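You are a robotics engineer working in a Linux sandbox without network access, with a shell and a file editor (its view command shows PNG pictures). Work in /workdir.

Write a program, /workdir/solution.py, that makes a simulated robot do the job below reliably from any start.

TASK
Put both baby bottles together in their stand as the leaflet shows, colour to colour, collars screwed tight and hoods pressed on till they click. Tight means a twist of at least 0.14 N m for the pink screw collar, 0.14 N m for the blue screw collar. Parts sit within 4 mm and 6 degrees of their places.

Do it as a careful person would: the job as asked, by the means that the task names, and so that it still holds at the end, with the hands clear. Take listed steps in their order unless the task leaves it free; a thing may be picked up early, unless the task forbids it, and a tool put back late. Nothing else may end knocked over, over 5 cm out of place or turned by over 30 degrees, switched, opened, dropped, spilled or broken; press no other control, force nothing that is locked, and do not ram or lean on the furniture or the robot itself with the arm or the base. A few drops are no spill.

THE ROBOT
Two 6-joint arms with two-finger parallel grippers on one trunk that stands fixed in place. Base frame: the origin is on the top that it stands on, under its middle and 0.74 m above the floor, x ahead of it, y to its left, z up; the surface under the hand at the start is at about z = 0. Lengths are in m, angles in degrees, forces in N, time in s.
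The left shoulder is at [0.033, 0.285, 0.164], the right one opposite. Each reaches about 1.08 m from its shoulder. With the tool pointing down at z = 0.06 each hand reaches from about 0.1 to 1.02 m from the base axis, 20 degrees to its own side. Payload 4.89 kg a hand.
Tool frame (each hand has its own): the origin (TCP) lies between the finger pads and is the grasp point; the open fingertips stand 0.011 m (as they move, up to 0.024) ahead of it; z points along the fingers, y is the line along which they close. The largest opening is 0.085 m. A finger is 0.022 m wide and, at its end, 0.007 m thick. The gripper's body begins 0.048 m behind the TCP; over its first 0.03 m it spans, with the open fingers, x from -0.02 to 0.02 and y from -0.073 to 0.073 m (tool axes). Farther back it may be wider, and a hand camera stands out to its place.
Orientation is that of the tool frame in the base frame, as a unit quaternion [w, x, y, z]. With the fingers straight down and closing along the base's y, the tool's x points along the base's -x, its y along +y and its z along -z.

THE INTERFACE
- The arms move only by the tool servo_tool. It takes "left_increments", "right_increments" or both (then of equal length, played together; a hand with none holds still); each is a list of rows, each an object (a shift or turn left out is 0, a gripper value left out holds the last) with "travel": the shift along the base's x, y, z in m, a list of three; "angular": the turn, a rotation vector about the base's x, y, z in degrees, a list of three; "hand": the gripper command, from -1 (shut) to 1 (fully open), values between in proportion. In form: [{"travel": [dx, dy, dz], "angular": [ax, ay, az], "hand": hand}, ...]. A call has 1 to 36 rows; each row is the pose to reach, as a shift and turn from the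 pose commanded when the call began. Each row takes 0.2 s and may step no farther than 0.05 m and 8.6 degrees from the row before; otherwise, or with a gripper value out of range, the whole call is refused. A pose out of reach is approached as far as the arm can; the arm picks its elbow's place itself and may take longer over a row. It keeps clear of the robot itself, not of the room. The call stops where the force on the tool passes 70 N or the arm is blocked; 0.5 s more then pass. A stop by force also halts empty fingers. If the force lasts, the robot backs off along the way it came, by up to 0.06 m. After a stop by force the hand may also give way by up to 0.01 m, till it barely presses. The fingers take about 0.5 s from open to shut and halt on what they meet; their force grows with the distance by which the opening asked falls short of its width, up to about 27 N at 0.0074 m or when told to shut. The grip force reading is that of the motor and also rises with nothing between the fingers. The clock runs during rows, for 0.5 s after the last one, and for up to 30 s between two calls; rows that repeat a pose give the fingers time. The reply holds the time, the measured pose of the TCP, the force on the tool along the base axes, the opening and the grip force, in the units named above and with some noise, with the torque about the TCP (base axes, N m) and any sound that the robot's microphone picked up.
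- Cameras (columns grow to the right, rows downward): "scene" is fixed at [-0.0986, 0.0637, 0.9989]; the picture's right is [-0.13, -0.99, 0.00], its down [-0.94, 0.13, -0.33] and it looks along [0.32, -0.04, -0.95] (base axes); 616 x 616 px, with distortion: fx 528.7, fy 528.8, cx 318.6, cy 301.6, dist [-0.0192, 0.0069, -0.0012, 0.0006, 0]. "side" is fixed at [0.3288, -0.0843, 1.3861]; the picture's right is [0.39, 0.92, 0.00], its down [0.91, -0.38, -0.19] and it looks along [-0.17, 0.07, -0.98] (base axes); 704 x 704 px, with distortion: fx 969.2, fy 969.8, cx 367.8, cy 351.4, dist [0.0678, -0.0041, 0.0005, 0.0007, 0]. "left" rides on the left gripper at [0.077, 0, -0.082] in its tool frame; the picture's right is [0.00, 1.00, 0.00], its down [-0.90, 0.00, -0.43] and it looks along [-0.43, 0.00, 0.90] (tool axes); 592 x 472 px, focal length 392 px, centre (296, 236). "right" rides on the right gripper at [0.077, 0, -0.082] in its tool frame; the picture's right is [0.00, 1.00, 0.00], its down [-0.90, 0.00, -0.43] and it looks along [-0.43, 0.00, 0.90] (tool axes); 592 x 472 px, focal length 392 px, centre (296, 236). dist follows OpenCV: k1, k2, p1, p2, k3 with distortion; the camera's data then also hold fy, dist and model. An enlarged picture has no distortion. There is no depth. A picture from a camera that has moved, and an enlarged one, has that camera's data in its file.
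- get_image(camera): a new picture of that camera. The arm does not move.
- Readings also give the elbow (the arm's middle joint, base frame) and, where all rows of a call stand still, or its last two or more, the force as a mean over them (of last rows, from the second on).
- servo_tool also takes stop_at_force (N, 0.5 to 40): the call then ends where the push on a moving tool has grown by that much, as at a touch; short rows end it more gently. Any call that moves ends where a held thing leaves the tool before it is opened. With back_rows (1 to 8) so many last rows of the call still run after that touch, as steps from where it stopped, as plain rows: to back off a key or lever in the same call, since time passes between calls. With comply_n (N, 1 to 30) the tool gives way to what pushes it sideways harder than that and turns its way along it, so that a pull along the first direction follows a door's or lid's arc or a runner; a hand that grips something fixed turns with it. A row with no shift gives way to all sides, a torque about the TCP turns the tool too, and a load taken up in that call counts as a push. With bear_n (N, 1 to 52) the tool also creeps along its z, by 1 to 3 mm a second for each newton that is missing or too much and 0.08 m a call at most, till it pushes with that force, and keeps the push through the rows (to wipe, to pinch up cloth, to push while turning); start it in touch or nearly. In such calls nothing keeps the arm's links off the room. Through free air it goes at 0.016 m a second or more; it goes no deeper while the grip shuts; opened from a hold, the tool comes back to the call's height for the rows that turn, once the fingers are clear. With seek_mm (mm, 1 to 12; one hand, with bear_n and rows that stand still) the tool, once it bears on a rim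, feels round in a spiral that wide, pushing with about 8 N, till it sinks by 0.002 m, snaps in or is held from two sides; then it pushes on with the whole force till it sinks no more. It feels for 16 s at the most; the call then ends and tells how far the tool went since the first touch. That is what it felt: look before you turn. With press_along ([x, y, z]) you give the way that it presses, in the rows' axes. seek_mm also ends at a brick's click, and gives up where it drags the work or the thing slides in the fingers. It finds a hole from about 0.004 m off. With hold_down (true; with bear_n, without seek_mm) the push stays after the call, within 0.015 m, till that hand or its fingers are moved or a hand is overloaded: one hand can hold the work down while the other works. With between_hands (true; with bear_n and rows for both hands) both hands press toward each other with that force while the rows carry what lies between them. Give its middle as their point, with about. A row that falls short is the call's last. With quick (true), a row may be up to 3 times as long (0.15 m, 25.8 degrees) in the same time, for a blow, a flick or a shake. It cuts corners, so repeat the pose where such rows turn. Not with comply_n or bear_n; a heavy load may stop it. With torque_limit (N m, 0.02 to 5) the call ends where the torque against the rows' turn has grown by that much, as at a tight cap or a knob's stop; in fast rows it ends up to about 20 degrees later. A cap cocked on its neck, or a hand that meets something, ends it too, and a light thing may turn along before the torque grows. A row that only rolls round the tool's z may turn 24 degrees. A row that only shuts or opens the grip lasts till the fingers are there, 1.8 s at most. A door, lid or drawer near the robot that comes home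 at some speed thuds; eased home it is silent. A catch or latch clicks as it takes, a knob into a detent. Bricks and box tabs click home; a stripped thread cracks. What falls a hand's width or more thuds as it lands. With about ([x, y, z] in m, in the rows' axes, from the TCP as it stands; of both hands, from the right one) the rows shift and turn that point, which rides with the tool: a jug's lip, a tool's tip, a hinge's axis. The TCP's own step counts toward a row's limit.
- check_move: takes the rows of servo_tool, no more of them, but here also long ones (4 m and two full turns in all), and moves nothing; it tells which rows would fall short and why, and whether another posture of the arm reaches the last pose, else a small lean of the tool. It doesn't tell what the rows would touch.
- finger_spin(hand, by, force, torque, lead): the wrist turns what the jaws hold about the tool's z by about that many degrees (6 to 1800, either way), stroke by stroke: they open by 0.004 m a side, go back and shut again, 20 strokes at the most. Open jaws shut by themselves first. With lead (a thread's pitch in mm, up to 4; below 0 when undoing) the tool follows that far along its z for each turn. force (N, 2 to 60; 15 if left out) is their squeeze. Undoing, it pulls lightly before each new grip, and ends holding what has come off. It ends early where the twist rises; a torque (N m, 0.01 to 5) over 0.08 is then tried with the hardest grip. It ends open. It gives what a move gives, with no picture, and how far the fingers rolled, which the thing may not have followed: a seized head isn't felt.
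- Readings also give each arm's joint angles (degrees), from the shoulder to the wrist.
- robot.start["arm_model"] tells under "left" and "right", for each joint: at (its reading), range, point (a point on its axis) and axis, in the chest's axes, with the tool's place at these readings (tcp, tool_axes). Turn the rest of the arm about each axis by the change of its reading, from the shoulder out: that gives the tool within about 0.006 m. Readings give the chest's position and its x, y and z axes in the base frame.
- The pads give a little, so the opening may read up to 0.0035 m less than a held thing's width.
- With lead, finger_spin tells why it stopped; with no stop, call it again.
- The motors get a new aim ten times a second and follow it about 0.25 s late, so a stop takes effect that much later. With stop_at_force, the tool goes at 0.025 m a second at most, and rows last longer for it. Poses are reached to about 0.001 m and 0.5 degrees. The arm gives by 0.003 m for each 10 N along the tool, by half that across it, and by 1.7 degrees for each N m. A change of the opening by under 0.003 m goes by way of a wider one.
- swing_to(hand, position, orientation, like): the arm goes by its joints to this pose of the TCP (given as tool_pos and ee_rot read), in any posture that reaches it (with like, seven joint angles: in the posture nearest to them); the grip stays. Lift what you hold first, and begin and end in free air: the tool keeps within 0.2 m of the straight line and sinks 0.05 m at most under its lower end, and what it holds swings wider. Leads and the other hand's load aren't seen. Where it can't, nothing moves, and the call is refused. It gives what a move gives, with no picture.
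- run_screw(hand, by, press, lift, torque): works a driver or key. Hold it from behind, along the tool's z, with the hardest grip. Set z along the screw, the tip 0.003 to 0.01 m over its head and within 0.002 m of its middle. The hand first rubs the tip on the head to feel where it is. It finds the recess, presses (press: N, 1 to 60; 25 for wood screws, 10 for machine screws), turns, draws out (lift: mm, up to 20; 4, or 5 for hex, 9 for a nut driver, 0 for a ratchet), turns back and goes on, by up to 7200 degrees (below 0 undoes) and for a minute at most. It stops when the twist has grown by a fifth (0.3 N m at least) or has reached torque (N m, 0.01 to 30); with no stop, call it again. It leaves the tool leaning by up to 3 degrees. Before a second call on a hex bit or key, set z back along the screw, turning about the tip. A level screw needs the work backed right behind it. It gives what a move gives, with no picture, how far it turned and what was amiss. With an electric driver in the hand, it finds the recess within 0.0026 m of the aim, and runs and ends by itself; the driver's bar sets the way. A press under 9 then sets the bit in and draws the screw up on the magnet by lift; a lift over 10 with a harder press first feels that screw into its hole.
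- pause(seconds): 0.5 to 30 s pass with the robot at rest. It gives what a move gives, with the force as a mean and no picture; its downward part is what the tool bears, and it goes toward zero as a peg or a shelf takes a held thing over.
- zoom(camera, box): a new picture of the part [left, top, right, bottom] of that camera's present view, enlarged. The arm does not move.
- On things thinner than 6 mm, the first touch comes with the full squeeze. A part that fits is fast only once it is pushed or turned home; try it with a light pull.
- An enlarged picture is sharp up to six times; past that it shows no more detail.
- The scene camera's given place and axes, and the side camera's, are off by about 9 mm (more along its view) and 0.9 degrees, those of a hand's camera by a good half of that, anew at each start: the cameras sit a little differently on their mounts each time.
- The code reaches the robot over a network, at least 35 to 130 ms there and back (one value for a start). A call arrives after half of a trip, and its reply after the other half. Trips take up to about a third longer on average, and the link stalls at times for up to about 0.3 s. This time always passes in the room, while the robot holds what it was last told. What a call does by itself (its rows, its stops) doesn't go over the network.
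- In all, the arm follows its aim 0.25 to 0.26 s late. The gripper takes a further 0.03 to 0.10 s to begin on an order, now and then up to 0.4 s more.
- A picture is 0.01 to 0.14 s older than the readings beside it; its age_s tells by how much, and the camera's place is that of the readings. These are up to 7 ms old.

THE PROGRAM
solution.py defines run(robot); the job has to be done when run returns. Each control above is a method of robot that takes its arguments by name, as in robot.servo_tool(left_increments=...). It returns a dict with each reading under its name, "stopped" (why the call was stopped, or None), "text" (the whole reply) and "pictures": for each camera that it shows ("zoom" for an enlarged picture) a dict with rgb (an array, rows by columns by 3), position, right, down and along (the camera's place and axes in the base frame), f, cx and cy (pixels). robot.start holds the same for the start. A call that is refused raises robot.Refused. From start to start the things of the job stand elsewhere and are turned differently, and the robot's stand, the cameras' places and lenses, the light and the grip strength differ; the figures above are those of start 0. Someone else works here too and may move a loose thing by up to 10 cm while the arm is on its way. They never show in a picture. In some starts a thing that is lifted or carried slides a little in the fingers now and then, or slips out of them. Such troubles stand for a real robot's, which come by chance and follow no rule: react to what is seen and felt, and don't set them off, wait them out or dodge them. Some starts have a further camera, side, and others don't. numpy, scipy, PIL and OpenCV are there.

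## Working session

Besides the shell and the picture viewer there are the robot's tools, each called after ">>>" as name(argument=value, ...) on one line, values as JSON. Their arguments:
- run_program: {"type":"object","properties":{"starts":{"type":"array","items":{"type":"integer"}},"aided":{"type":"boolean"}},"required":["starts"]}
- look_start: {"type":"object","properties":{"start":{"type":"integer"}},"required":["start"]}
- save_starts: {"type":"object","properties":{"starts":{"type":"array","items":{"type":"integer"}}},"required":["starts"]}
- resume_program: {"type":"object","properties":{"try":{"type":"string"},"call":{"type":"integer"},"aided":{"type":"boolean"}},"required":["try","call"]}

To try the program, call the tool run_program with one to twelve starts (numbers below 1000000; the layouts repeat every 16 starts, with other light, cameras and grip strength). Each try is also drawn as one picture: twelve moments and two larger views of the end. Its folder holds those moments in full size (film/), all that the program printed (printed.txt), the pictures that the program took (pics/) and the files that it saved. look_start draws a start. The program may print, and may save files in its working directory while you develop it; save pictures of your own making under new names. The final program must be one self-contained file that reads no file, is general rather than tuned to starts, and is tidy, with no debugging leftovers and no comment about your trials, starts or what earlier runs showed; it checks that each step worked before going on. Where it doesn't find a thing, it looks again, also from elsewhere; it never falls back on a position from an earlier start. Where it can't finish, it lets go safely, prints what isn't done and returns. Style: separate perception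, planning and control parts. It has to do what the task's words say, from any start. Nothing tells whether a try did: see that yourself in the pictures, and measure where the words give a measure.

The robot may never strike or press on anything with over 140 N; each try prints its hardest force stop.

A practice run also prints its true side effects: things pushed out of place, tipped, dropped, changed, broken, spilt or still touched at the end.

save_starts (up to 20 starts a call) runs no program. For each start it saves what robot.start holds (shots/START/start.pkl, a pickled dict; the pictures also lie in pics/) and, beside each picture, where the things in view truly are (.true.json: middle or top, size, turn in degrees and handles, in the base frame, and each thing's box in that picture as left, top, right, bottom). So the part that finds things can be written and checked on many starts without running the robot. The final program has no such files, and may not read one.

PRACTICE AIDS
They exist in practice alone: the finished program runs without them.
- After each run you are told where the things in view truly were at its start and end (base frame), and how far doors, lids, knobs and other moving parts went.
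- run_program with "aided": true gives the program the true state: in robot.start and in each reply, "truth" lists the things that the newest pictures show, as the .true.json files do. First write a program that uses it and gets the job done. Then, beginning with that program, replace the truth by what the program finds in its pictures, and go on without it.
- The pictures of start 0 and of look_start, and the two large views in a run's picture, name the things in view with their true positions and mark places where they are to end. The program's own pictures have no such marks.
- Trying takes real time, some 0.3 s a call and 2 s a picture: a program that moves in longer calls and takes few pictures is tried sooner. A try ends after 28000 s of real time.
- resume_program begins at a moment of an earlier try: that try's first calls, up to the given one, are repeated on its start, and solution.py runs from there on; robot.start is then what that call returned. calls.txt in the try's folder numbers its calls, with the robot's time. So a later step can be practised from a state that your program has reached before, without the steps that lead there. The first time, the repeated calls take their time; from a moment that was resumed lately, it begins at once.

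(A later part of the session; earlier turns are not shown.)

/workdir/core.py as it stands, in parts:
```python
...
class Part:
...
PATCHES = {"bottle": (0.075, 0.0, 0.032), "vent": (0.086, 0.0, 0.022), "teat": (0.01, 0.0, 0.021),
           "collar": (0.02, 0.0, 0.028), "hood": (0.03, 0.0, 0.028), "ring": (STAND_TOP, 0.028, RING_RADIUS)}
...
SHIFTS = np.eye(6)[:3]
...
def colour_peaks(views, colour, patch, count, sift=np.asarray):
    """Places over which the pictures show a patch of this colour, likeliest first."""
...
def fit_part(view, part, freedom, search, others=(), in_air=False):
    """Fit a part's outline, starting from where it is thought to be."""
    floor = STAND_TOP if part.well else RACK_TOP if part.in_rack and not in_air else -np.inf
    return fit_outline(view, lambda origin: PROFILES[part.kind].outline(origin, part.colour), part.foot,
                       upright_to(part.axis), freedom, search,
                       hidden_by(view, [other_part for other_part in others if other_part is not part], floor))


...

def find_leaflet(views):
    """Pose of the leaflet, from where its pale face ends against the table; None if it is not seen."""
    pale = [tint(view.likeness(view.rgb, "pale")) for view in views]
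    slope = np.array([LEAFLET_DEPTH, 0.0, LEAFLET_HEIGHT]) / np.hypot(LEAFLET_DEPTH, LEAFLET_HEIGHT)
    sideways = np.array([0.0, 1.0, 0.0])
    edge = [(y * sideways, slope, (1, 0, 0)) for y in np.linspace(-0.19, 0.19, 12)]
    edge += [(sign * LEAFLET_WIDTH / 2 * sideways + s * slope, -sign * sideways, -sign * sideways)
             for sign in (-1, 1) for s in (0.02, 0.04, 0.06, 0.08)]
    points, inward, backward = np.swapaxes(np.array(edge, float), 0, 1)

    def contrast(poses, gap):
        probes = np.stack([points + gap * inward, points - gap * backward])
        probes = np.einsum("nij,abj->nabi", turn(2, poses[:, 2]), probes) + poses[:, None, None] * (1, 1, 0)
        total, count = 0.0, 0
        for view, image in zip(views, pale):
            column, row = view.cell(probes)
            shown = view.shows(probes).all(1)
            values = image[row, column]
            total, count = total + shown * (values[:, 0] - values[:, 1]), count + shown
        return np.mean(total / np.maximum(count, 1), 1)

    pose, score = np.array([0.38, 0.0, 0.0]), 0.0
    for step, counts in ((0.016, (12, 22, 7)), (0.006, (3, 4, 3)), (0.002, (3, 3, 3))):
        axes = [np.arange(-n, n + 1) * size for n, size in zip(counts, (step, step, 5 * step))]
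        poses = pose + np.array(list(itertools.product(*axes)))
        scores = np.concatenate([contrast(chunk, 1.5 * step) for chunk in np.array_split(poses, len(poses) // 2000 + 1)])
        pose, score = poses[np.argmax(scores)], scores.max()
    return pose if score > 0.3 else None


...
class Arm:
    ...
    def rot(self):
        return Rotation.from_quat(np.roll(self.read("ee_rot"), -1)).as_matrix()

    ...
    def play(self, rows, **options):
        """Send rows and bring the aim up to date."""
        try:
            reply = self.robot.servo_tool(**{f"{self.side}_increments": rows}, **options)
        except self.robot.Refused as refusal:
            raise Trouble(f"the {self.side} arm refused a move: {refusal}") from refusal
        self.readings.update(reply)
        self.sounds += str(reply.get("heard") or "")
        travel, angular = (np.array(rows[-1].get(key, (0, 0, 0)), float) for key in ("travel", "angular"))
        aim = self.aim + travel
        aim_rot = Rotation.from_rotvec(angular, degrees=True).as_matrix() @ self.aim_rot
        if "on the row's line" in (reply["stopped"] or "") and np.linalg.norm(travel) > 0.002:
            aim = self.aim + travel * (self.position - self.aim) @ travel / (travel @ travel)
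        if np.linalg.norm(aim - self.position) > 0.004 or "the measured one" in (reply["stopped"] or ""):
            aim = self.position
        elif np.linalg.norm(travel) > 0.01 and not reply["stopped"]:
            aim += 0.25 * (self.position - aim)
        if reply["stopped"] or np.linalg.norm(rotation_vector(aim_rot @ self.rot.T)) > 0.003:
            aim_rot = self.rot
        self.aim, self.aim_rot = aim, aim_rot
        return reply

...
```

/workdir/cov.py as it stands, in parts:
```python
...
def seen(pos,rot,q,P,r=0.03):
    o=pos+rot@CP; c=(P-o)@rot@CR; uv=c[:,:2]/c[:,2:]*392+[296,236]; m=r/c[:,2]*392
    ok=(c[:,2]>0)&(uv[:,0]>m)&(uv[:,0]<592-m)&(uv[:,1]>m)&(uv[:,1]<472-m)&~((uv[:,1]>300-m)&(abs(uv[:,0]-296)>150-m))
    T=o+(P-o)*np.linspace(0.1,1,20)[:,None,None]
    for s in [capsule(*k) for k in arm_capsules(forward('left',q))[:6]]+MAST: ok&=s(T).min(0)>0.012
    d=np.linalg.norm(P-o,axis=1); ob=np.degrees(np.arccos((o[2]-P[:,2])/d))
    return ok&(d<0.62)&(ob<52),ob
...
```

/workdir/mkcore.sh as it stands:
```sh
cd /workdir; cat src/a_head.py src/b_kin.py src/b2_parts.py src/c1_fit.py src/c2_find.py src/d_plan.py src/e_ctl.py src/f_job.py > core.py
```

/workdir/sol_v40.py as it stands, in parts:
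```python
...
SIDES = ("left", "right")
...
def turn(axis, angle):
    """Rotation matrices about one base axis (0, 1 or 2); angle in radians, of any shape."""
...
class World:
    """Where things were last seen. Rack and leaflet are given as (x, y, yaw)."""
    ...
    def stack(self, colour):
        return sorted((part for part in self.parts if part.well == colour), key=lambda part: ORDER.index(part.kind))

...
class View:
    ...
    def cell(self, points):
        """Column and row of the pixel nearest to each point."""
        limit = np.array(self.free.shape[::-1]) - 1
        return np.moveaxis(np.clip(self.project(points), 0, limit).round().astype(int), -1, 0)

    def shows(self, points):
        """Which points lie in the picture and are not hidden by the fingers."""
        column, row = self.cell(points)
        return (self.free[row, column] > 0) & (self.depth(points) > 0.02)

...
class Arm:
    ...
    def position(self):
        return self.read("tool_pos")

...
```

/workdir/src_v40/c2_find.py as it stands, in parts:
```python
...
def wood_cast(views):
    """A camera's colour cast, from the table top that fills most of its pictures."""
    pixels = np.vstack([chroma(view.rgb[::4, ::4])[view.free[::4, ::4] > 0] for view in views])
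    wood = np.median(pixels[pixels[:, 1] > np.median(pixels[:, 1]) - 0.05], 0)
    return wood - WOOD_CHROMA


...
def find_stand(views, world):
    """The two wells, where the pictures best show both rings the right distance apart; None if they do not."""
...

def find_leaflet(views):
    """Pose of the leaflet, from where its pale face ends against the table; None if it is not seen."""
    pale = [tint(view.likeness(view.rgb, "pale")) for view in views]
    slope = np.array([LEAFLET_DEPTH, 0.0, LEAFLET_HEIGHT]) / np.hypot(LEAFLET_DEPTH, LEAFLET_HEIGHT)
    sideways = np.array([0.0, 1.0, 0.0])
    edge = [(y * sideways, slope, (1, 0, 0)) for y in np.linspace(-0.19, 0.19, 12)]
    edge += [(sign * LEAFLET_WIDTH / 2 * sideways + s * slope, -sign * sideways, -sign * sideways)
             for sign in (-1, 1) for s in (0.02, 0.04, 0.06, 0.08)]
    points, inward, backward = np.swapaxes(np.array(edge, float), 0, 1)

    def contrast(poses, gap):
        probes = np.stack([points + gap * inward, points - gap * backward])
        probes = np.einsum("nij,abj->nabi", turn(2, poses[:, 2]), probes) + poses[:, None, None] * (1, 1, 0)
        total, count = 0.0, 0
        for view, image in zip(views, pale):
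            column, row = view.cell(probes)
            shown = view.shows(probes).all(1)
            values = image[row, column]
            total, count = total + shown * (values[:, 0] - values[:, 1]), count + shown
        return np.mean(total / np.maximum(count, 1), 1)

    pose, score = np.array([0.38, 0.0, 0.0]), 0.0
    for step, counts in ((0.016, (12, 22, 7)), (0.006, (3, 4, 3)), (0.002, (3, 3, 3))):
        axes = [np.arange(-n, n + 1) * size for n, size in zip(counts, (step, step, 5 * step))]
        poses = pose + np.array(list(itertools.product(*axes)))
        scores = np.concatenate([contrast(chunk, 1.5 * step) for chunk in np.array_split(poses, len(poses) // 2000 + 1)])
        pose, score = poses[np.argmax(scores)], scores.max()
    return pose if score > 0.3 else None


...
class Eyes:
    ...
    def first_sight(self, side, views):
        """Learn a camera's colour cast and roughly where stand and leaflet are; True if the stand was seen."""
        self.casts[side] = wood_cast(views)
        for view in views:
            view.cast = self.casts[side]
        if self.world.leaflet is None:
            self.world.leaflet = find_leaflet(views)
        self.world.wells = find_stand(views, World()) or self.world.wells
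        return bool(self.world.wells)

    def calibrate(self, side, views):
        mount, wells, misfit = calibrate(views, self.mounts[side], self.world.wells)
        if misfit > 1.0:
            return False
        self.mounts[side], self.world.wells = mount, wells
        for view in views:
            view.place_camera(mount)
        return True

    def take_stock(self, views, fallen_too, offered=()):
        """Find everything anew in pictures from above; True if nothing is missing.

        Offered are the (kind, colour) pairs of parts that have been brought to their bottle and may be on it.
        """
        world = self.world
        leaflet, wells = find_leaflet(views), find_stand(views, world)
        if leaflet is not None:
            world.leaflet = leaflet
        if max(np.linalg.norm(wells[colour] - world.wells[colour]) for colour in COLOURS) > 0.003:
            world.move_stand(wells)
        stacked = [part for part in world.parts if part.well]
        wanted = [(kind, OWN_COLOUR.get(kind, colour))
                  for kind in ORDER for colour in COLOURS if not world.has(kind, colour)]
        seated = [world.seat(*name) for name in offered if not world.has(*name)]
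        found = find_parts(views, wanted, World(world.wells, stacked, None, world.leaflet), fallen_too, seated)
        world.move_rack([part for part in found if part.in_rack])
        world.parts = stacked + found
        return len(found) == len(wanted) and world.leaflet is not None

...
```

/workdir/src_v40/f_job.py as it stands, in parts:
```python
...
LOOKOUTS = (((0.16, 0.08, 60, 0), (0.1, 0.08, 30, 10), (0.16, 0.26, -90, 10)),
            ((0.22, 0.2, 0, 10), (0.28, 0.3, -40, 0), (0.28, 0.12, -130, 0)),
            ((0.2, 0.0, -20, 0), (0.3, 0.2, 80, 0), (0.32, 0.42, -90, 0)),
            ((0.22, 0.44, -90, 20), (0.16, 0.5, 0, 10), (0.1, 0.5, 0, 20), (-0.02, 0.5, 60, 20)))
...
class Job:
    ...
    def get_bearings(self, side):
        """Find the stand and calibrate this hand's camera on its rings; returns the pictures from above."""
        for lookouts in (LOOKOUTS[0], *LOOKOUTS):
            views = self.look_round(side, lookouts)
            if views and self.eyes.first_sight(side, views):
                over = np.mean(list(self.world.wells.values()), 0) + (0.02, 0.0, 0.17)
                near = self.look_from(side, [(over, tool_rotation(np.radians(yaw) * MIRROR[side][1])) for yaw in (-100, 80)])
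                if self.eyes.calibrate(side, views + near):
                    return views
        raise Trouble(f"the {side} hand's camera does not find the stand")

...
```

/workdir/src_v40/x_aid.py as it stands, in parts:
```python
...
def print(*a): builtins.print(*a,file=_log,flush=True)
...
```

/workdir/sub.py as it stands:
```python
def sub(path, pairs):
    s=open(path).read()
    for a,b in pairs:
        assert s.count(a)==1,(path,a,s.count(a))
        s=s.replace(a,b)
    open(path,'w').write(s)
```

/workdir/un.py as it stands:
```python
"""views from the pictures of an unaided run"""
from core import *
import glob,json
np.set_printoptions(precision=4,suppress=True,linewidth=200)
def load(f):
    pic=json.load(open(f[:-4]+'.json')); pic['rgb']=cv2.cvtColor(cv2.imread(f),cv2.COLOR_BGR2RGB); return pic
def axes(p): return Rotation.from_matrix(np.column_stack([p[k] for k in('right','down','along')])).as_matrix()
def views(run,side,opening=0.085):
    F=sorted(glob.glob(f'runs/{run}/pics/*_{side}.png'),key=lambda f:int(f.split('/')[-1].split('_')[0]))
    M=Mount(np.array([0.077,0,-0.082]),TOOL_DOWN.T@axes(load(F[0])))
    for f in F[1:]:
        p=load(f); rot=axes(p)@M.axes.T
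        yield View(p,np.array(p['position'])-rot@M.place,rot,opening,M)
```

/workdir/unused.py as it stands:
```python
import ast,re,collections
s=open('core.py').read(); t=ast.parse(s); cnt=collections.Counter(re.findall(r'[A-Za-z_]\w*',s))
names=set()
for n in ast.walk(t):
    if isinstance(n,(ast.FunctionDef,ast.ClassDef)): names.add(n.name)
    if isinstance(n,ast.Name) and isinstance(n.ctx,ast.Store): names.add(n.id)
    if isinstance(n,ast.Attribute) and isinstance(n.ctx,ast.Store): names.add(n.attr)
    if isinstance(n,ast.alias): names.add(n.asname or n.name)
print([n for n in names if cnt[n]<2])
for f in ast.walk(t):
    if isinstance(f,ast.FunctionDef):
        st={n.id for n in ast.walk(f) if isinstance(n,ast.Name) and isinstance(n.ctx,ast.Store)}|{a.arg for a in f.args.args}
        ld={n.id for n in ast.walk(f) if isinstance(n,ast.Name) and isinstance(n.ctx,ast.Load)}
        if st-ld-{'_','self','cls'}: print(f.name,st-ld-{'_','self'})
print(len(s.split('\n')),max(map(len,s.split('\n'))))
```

```bash
cd /workdir; cat > /tmp/ed3.py <<'EOF'
import sys; sys.path.insert(0,'/workdir')
from sub import sub
sub('src/c2_find.py',[
('''    """Pose of the leaflet, from where its pale face ends against the table; None if it is not seen."""
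''','''    """Pose of the leaflet, where a pale face with no wood in it ends against the table; None if it is not seen."""
'''),
("""    points, inward, backward = np.swapaxes(np.array(edge, float), 0, 1)

    def contrast(poses, gap):
        probes = np.stack([points + gap * inward, points - gap * backward])
        probes = np.einsum("nij,abj->nabi", turn(2, poses[:, 2]), probes) + poses[:, None, None] * (1, 1, 0)
        total, count = 0.0, 0
        for view, image in zip(views, pale):
            column, row = view.cell(probes)
            shown = view.shows(probes).all(1)
            values = image[row, column]
            total, count = total + shown * (values[:, 0] - values[:, 1]), count + shown
        return np.mean(total / np.maximum(count, 1), 1)
""","""    points, inward, backward = np.swapaxes(np.array(edge, float), 0, 1)
    face = np.array([y * sideways + s * slope for y in np.linspace(-0.15, 0.15, 5) for s in (0.06, 0.11, 0.16)])

    def shown_mean(poses, probes, measure):
        probes = np.einsum("nij,abj->nabi", turn(2, poses[:, 2]), probes) + poses[:, None, None] * (1, 1, 0)
        total, count = 0.0, 0
        for view, image in zip(views, pale):
            column, row = view.cell(probes)
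            shown = view.shows(probes).all(1)
            total, count = total + shown * measure(*np.swapaxes(image[row, column], 0, 1)), count + shown
        return np.mean(total / np.maximum(count, 1), 1)

    def contrast(poses, gap):
        return (shown_mean(poses, [points + gap * inward, points - gap * backward], np.subtract)
                - shown_mean(poses, [face], lambda paleness: 1 - paleness))
"""),
("""        if self.world.leaflet is None:
            self.world.leaflet = find_leaflet(views)
        self.world.wells = find_stand(views, World()) or self.world.wells
""","""        self.find_leaflet(views)
        self.world.wells = find_stand(views, World()) or self.world.wells
"""),
("""    def calibrate(self, side, views):
""","""    def find_leaflet(self, views):
        leaflet = find_leaflet(views)
        if leaflet is not None:
            self.world.leaflet = leaflet

    def calibrate(self, side, views):
"""),
("""        leaflet, wells = find_leaflet(views), find_stand(views, world)
        if leaflet is not None:
            world.leaflet = leaflet
""","""        self.find_leaflet(views)
        wells = find_stand(views, world)
"""),
])
EOF
python3 /tmp/ed3.py; sh mkcore.sh; cat > t22.py <<'EOF'
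from un import *
import sol_v40 as old, core, inspect, sys, time, itertools as it
from multiprocessing import Pool
def scored(m):
    src=inspect.getsource(m.find_leaflet).replace('return pose if score > 0.3 else None','return pose,score'); G=dict(vars(m)); exec(src,G); return G['find_leaflet']
FO,FN=scored(old),scored(core)
def one(run):
    S={}
    for side in SIDES:
        V=[v for v in it.islice(views(run,side),5) if v.position[2]>0.3][:3]
        if len(V)<3: continue
        c=wood_cast(V)
        for v in V: v.cast=c
        S[side]=V
    if len(S)==2: S['both']=S['left']+S['right']
    return run,{k:(FO(V),FN(V)) for k,V in S.items()}
runs=[r[5:] for g in sys.argv[1:] for r in sorted(glob.glob(g))]
with Pool(2) as p: R=p.map(one,runs)
import pickle; pickle.dump(R,open('/tmp/leaf.pkl','wb'))
for run,d in sorted(R,key=lambda r:int(r[0].split('start')[1])%16):
    ref=d.get('both',d['left'])[1][0]
    print(run[-3:],int(run.split('start')[1])%16,ref.round(3),' | '.join(f"{k[0]} "+' '.join(f"{s:.2f}({1000*np.linalg.norm(p[:2]-ref[:2]):.0f},{np.degrees(p[2]-ref[2]):.0f})" for p,s in v) for k,v in d.items()))
EOF
time OMP_NUM_THREADS=1 python3 t22.py 'runs/040*' 'runs/035*' 'runs/033*'
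```

```text
112 0 [0.348 0.054 0.1  ] l 0.56(10,-1) 0.56(10,-1) | r 0.26(62,21) 0.56(12,-1) | b 0.44(0,-0) 0.44(0,0)
t96 0 [0.346 0.05  0.1  ] l 0.64(2,1) 0.63(3,-0) | r 0.42(4,-1) 0.42(4,-1) | b 0.64(0,0) 0.64(0,0)
113 1 [ 0.354 -0.086  0.2  ] l 0.35(147,1) 0.46(4,1) | r 0.64(2,0) 0.63(2,0) | b 0.63(0,0) 0.62(0,0)
t97 1 [ 0.344 -0.076  0.19 ] l 0.47(0,1) 0.47(0,1) | r 0.74(18,1) 0.74(18,1) | b 0.48(14,0) 0.43(0,0)
114 2 [ 0.364 -0.04  -0.04 ] l 0.55(2,0) 0.55(2,0) | r 0.54(2,0) 0.54(2,0) | b 0.57(0,0) 0.57(0,0)
t98 2 [ 0.354 -0.038 -0.03 ] l 0.57(0,-0) 0.57(0,-0) | r 0.57(12,0) 0.57(12,0) | b 0.52(0,0) 0.52(0,0)
115 3 [ 0.38  -0.142 -0.14 ] l 0.36(290,-6) 0.50(0,0)
t99 3 [ 0.374 -0.144 -0.15 ] l 0.29(290,-6) 0.36(9,-3) | r 0.66(2,1) 0.66(2,1) | b 0.79(0,0) 0.79(0,0)
116 4 [ 0.38  -0.162  0.11 ] l 0.34(8,-4) 0.34(8,-4) | r 0.72(4,0) 0.72(4,0) | b 0.70(0,0) 0.70(0,0)
100 4 [ 0.382 -0.164  0.12 ] l 0.44(9,-1) 0.44(9,-1) | r 0.86(0,-1) 0.86(0,-1) | b 0.72(0,0) 0.72(0,0)
117 5 [ 0.356  0.044 -0.04 ] l 0.66(0,0) 0.66(0,0) | r 0.22(247,16) 0.45(14,-1) | b 0.55(0,0) 0.55(0,0)
101 5 [ 0.354  0.038 -0.04 ] l 0.62(4,-1) 0.62(4,-1) | r 0.34(238,18) 0.64(2,1) | b 0.67(0,0) 0.67(0,0)
118 6 [ 0.386  0.094 -0.   ] l 0.66(2,0) 0.66(2,0) | r 0.23(134,-11) 0.13(123,-2) | b 0.44(0,0) 0.44(0,0)
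102 6 [ 0.382  0.086 -0.   ] l 0.73(2,-2) 0.73(2,-2) | r 0.27(124,-10) 0.49(4,-1) | b 0.69(0,0) 0.69(0,0)
119 7 [ 0.314 -0.084  0.   ] l 0.54(18,-0) 0.54(18,-0) | r 0.53(2,-1) 0.53(2,-1) | b 0.53(0,0) 0.53(0,0)
103 7 [ 0.31 -0.08 -0.01] l 0.49(8,1) 0.49(8,1) | r 0.87(4,1) 0.87(4,1) | b 0.59(0,0) 0.59(0,0)
t87 7 [ 0.314 -0.08   0.   ] l 0.46(2,-1) 0.46(2,-1) | r 0.63(2,0) 0.63(2,0) | b 0.66(0,0) 0.66(0,0)
120 8 [0.386 0.046 0.1  ] l 0.69(4,0) 0.69(4,0) | r 0.53(7,-1) 0.53(7,-1) | b 0.57(0,0) 0.57(0,0)
104 8 [0.4  0.05 0.09] l 0.63(4,1) 0.62(4,1) | r 0.49(8,1) 0.49(8,1) | b 0.46(4,0) 0.46(0,0)
t88 8 [0.388 0.044 0.11 ] l 0.69(3,-1) 0.69(3,-1) | r 0.54(2,-1) 0.54(2,-1) | b 0.61(0,0) 0.61(0,0)
121 9 [0.362 0.042 0.04 ] l 0.65(14,0) 0.64(14,0) | r 0.58(4,0) 0.58(4,0) | b 0.54(0,0) 0.54(0,0)
105 9 [0.352 0.048 0.04 ] l 0.72(2,-1) 0.72(2,-1) | r 0.56(15,-1) 0.56(15,-1) | b 0.56(0,0) 0.56(0,0)
t89 9 [0.352 0.052 0.05 ] l 0.80(0,-1) 0.80(0,-1) | r 0.54(10,0) 0.54(10,0) | b 0.68(0,0) 0.68(0,0)
122 10 [ 0.396 -0.03  -0.02 ] l 0.61(2,0) 0.61(2,0) | r 0.50(8,-2) 0.50(8,-2) | b 0.52(0,0) 0.52(0,0)
106 10 [ 0.394 -0.022 -0.03 ] l 0.56(0,1) 0.56(0,1) | r 0.53(18,0) 0.53(18,0) | b 0.64(0,0) 0.64(0,0)
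t90 10 [ 0.398 -0.034 -0.02 ] l 0.44(7,-1) 0.44(7,-1) | r 0.66(4,-1) 0.65(4,-1) | b 0.53(0,0) 0.53(0,0)
107 11 [ 0.32 -0.14 -0.03] l 0.32(174,2) 0.54(13,-1) | r 0.79(2,-1) 0.79(2,-1) | b 0.62(14,0) 0.63(0,0)
t91 11 [ 0.318 -0.134 -0.03 ] l 0.41(200,-0) 0.60(4,-1) | r 0.75(2,1) 0.75(2,1) | b 0.81(0,0) 0.81(0,0)
108 12 [ 0.374  0.072 -0.09 ] l 0.59(2,0) 0.59(2,0) | r 0.51(10,1) 0.51(10,1) | b 0.53(0,0) 0.53(0,0)
t92 12 [ 0.364  0.07  -0.09 ] l 0.65(0,0) 0.65(0,0) | r 0.31(6,3) 0.50(10,-2) | b 0.51(3,1) 0.51(0,0)
109 13 [ 0.334 -0.15  -0.1  ] l 0.42(6,-1) 0.42(6,-1) | r 0.72(2,-1) 0.72(2,-1) | b 0.68(0,0) 0.68(0,0)
t93 13 [ 0.336 -0.144 -0.1  ] l 0.45(2,-1) 0.45(2,-1) | r 0.72(2,-1) 0.71(2,-1) | b 0.65(0,0) 0.65(0,0)
110 14 [ 0.38  -0.122 -0.03 ] l 0.51(10,-1) 0.51(10,-1) | r 0.76(10,-1) 0.76(10,-1) | b 0.65(0,0) 0.65(0,0)
t94 14 [ 0.384 -0.12  -0.03 ] l 0.37(26,-2) 0.48(24,-1) | r 0.45(2,0) 0.45(2,0) | b 0.39(0,0) 0.39(0,0)
111 15 [0.354 0.01  0.13 ] l 0.57(4,0) 0.57(4,0) | r 0.64(9,1) 0.64(9,1) | b 0.53(0,0) 0.53(0,0)
t95 15 [0.352 0.018 0.14 ] l 0.62(2,-1) 0.62(2,-1) | r 0.26(226,14) 0.54(20,-1) | b 0.63(0,0) 0.63(0,0)
real	0m48.753s
user	1m22.524s
sys	0m1.148s
```

```bash
cd /workdir; cat > t23.py <<'EOF'
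from un import *
import core, inspect, sys, itertools as it, pickle
from multiprocessing import Pool
R=dict(pickle.load(open('/tmp/leaf.pkl','rb')))
src=inspect.getsource(core.find_leaflet).replace('def find_leaflet(views)','def find_leaflet(views,ref)').replace('return pose if score > 0.3 else None','return pose,score').replace("        scores = np.concatenate(","        poses=poses[np.linalg.norm(poses[:,:2]-ref[:2],axis=1)>0.07]\n        scores = np.concatenate(")
G=dict(vars(core)); exec(src,G); F=G['find_leaflet']
def one(run):
    out=[]; ref=R[run].get('both',R[run]['left'])[1][0]
    for side in SIDES:
        V=[v for v in it.islice(views(run,side),5) if v.position[2]>0.3][:3]
        if len(V)<3: continue
        c=wood_cast(V)
        for v in V: v.cast=c
        p,s=F(V,ref); out.append((round(s,2),run,side,(p-ref).round(3).tolist()))
    return out
with Pool(2) as p: O=sum(p.map(one,list(R)),[])
for o in sorted(O)[::-1][:10]: print(o)
EOF
OMP_NUM_THREADS=1 python3 t23.py
```

```text
(np.float64(0.5), '033_start89', 'left', [0.004, -0.088, 0.0])
(np.float64(0.49), '035_start105', 'left', [0.004, -0.084, 0.0])
(np.float64(0.48), '035_start99', 'right', [0.014, 0.088, 0.0])
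(np.float64(0.48), '035_start107', 'right', [0.004, 0.096, 0.0])
(np.float64(0.47), '040_start122', 'left', [0.0, 0.076, 0.0])
(np.float64(0.46), '035_start101', 'right', [-0.004, -0.074, 0.01])
(np.float64(0.45), '035_start103', 'right', [0.0, 0.096, 0.01])
(np.float64(0.44), '040_start111', 'right', [-0.002, 0.072, 0.01])
(np.float64(0.44), '040_start111', 'left', [0.012, -0.082, 0.02])
(np.float64(0.43), '035_start108', 'left', [-0.01, -0.098, -0.01])
```

```bash
cd /workdir; cat > /tmp/ed4.py <<'EOF'
import sys; sys.path.insert(0,'/workdir')
from sub import sub
sub('src/f_job.py',[
("""        for lookouts in (LOOKOUTS[0], *LOOKOUTS):
""","""        for attempt, lookouts in enumerate((LOOKOUTS[0], *LOOKOUTS)):
"""),
("""                over = np.mean(list(self.world.wells.values()), 0) + (0.02, 0.0, 0.17)
""","""                over = np.mean(list(self.world.wells.values()), 0) + (0.02, 0.0, 0.17 + 0.03 * attempt)
"""),
])
EOF
python3 /tmp/ed4.py; sh mkcore.sh; for s in 113 116 117 119 120 122; do echo $s $(grep -c get_image runs/040_start$s/calls.txt) $(awk '{if($2-p>12) printf "%s(%d) ", $2,$2-p; p=$2}' runs/040_start$s/calls.txt); done; echo; for s in 111 112 114 118 121; do echo $s $(grep -c get_image runs/040_start$s/calls.txt); done
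```

```text
113 70 527.2(12)
116 77 312.3(31)
117 75 279.3(31)
119 78 361.4(24)
120 74 697.3(12)
122 74

111 67
112 67
114 67
118 71
121 70
```

View /workdir/runs/040_start113/film.png

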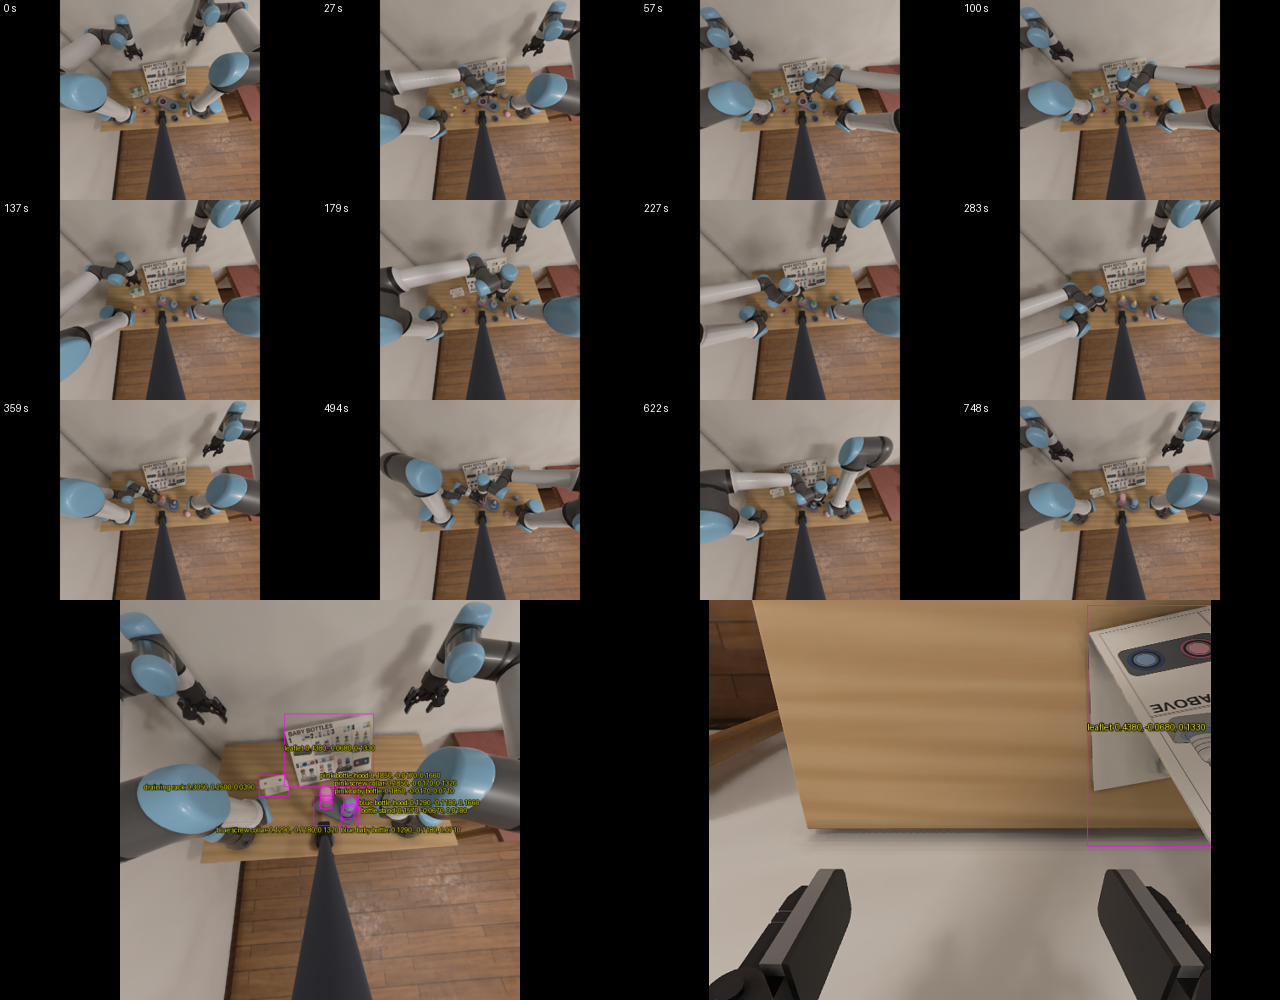

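```bash
cd /workdir; cat > why.py <<'EOF'
"""the pictures before a second survey in an unaided run"""
import sys,glob,json,cv2,numpy as np
rows=[]
for run in sys.argv[1:]:
    F=sorted(glob.glob(f'runs/{run}/pics/*.png'),key=lambda f:int(f.split('/')[-1].split('_')[0])); F=[f for f in F if not f.split('/')[-1].startswith('000')]
    z=[json.load(open(f[:-4]+'.json'))['position'][2] for f in F]
    high=[i for i in range(10,len(F)) if z[i]>0.40]
    firsts=[i for i in high if i-1 not in high and i>10]
    print(run,[(F[i].split('/')[-1],sum(1 for j in range(i,i+24) if all(k in high for k in range(i,j+1)))) for i in firsts],'extra first look' if 10 in high else '')
    for i in firsts:
        ims=[cv2.imread(f) for f in (F[i-3],F[i-2],F[i-1],F[i+1 if 'left' in F[i-1] else min(i+4,len(F)-1)])]
        for im,f in zip(ims,F[i-3:i]): cv2.putText(im,run[-3:]+' '+f.split('/')[-1],(5,20),0,0.7,(255,255,255),2)
        rows.append(cv2.resize(np.hstack(ims),None,fx=0.7,fy=0.7))
if rows: cv2.imwrite('view/m.png',np.vstack(rows))
EOF
python3 why.py $(ls runs | grep 040_ | grep -v 115)
```

```text
040_start111 [] 
040_start112 [] 
040_start113 [] 
040_start114 [] 
040_start116 [('185_left.png', 6)] 
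040_start117 [('161_left.png', 6)] 
040_start118 [] 
040_start119 [('213_left.png', 6)] 
040_start120 [('406_left.png', 6)] 
040_start121 [] 
040_start122 [('397_left.png', 6)] 
```

View /workdir/view/m.png

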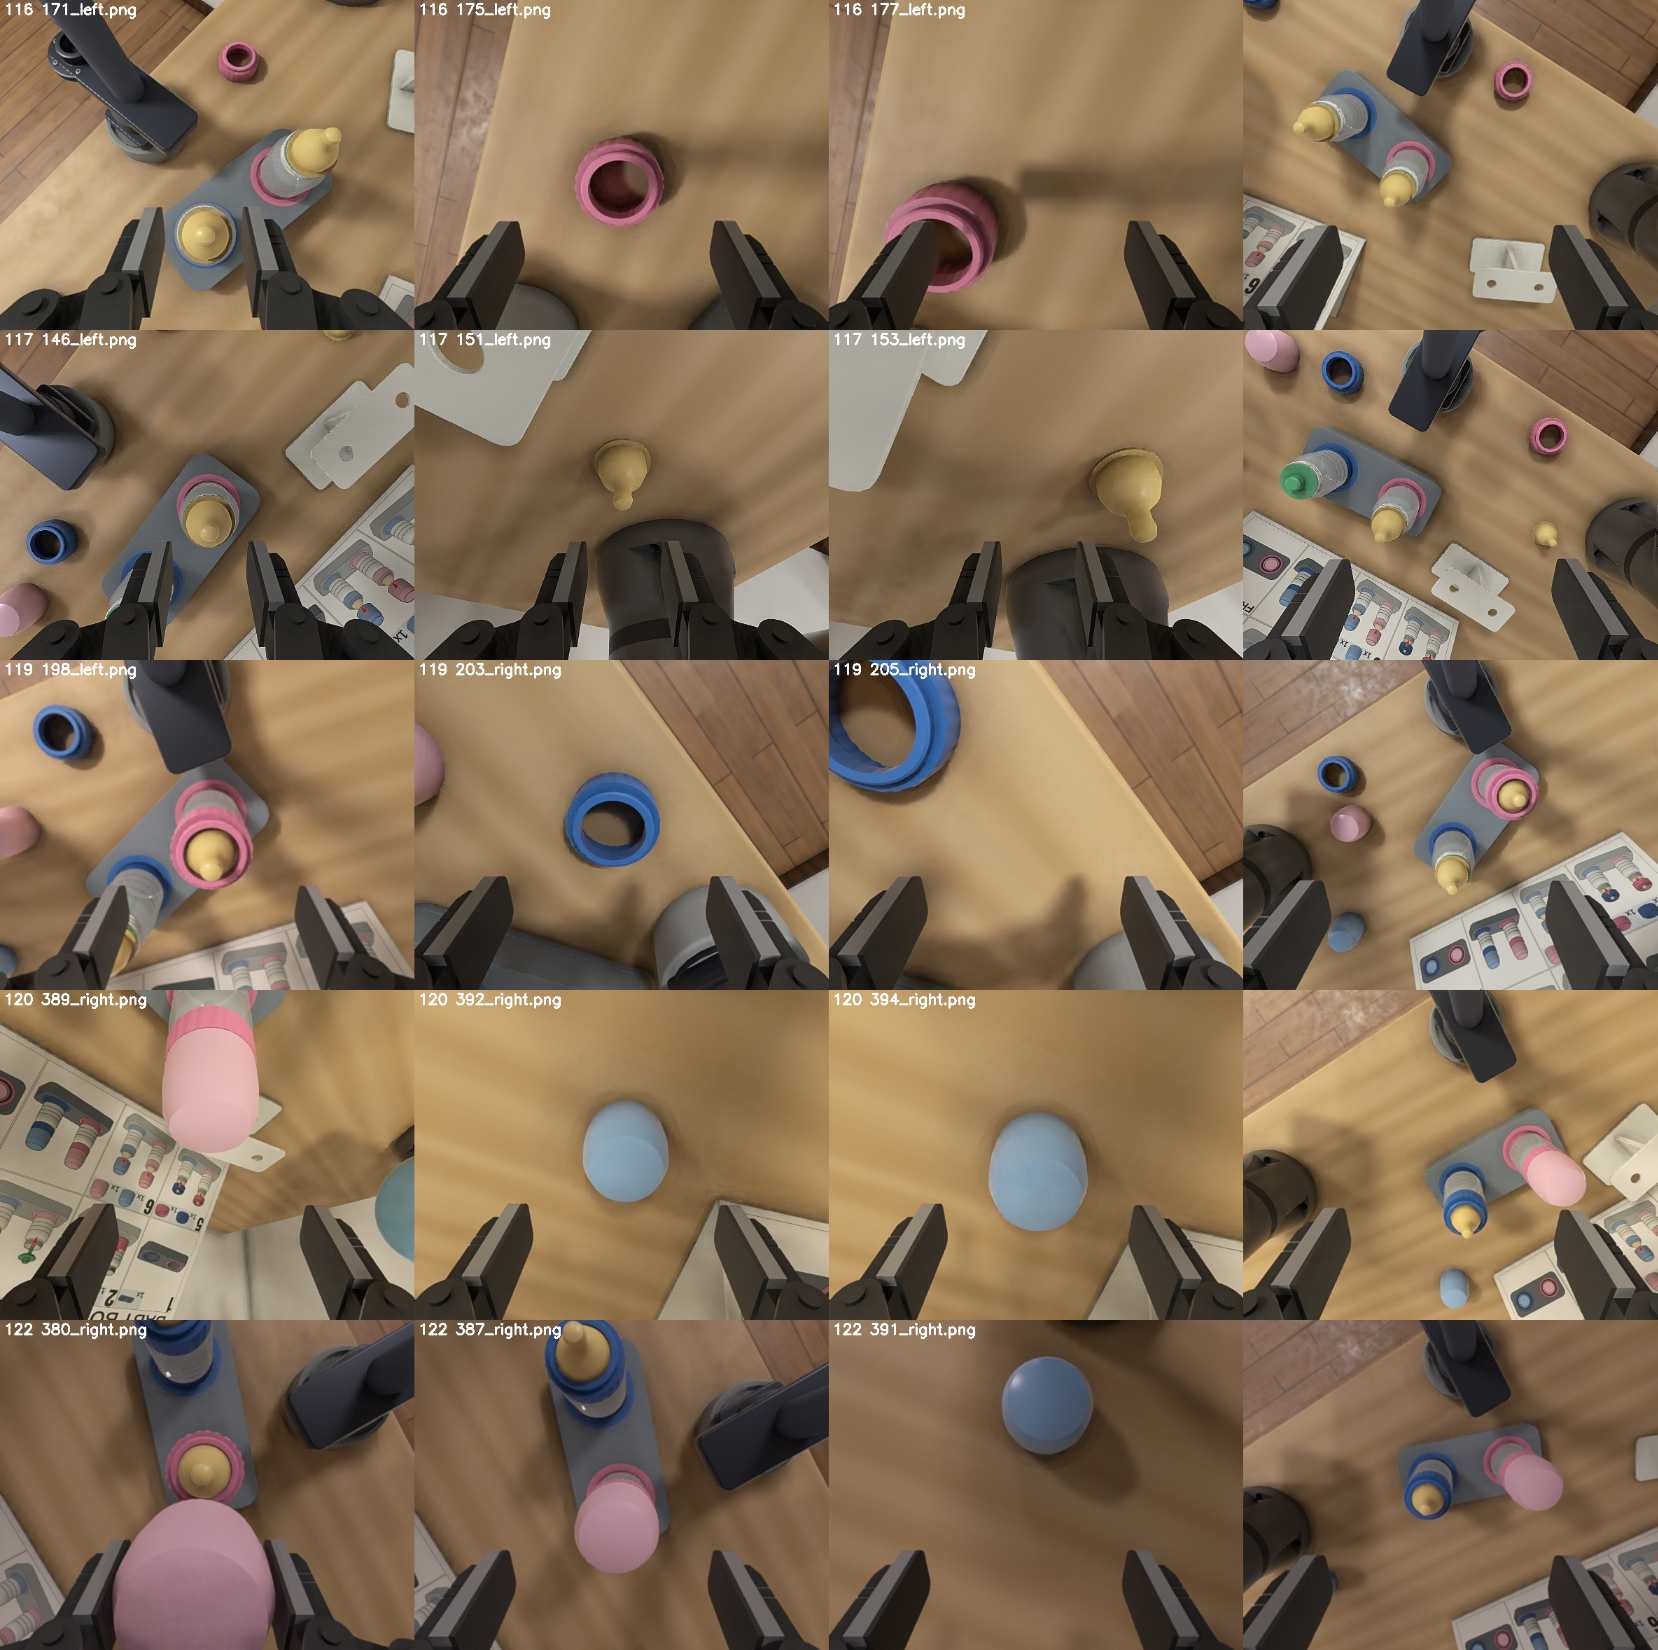

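```bash
cd /workdir; sed -n '340,393p' runs/040_start120/calls.txt | awk '{print $1,$2,$4}' | paste -sd' ' | sed 's/servo_tool/s/g; s/get_image/IMG/g' | fold -w 220; cat > t24.py <<'EOF'
from un import *
F=sorted(glob.glob('runs/040_start120/pics/*_right.png'),key=lambda f:int(f.split('/')[-1].split('_')[0]))[1:]
V=list(views('040_start120','right',0.077)); c=wood_cast(V[:3])
for f,v in list(zip(F,V))[-12:]:
    v.cast=c; best=None
    for s in colour_peaks([v,v],'blue',PATCHES['hood'],2):
        r=fit_part(v,Part('hood','blue',s),SHIFTS[:2]*0.02,0.02)
        if best is None or r.score>best.score: best=r
    print(f[-13:],v.position,v.rot[:,2],best and (best.foot[:2],round(best.score,2)))
EOF
python3 t24.py
```

```text
340 632.5 s 341 633.7 s 342 635.3 s 343 635.4 IMG 344 639.0 s 345 642.0 s 346 642.1 IMG 347 643.3 s 348 643.4 IMG 349 647.0 s 350 648.8 s 351 649.8 s 352 652.2 s 353 653.4 s 354 654.6 s 355 655.6 s 356 656.6 s 357 659.2 
s 358 663.0 s 359 663.1 IMG 360 664.9 s 361 665.0 IMG 362 669.5 s 363 669.5 IMG 364 670.9 s 365 674.5 s 366 678.4 s 367 678.5 IMG 368 680.3 s 369 680.4 IMG 370 684.8 s 371 684.9 IMG 372 697.3 s 373 700.3 s 374 700.4 IMG 
375 701.6 s 376 701.7 IMG 377 705.3 s 378 706.7 s 379 707.8 s 380 709.6 s 381 709.6 IMG 382 712.4 s 383 712.5 IMG 384 713.5 s 385 714.7 s 386 720.5 s 387 721.7 s 388 723.3 s 389 723.4 IMG 390 724.4 s 391 725.6 s 392 729.
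0 s 393 730.0 s
383_right.png [0.2044 0.0023 0.2433] [ 0.3226  0.378  -0.8678] (array([ 0.5144, -0.0222]), np.float64(0.27))
389_right.png [ 0.1981 -0.0072  0.2462] [ 0.3211  0.3774 -0.8686] (array([0.5856, 0.1826]), np.float64(0.29))
392_right.png [ 0.3868 -0.2492  0.1031] [ 0.0006 -0.0016 -1.    ] (array([ 0.3857, -0.2476]), np.float64(0.71))
394_right.png [ 0.386  -0.2483  0.0787] [ 0.0012 -0.0018 -1.    ] (array([ 0.3864, -0.2479]), np.float64(0.64))
414_right.png [ 0.1598 -0.0804  0.3605] [-0.0025  0.0055 -1.    ] (array([ 0.3849, -0.2309]), np.float64(0.83))
416_right.png [ 0.0999 -0.0795  0.359 ] [-0.1487  0.0886 -0.9849] (array([ 0.3812, -0.2322]), np.float64(0.87))
419_right.png [ 0.16   -0.2593  0.3591] [ 0.001  -0.1742 -0.9847] (array([ 0.3827, -0.2411]), np.float64(0.99))
422_right.png [ 0.3833 -0.2359  0.1039] [ 0.0021 -0.0028 -1.    ] (array([ 0.3816, -0.2356]), np.float64(0.66))
424_right.png [ 0.383  -0.2356  0.0783] [ 0.0026 -0.003  -1.    ] (array([ 0.382 , -0.2349]), np.float64(0.61))
429_right.png [ 0.3834 -0.2356  0.111 ] [ 0.0025 -0.003  -1.    ] (array([ 0.3922, -0.1048]), np.float64(0.21))
431_right.png [ 0.2106 -0.1094  0.2402] [ 0.0015 -0.0086 -1.    ] (array([0.3414, 0.1794]), np.float64(0.26))
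438_right.png [ 0.202  -0.1168  0.2463] [ 0.0006 -0.0055 -1.    ] (array([ 0.2699, -0.0646]), np.float64(0.32))
```

```bash
cd /workdir; sh mkcore.sh; cp core.py solution.py; cp core.py sol_v41.py; rm -rf src_v41; cp -r src src_v41; python3 -m py_compile solution.py; python3 unused.py; diff sol_v40.py solution.py | grep -c '^[<>]'
```

```text
['run']
1934 125
30
```

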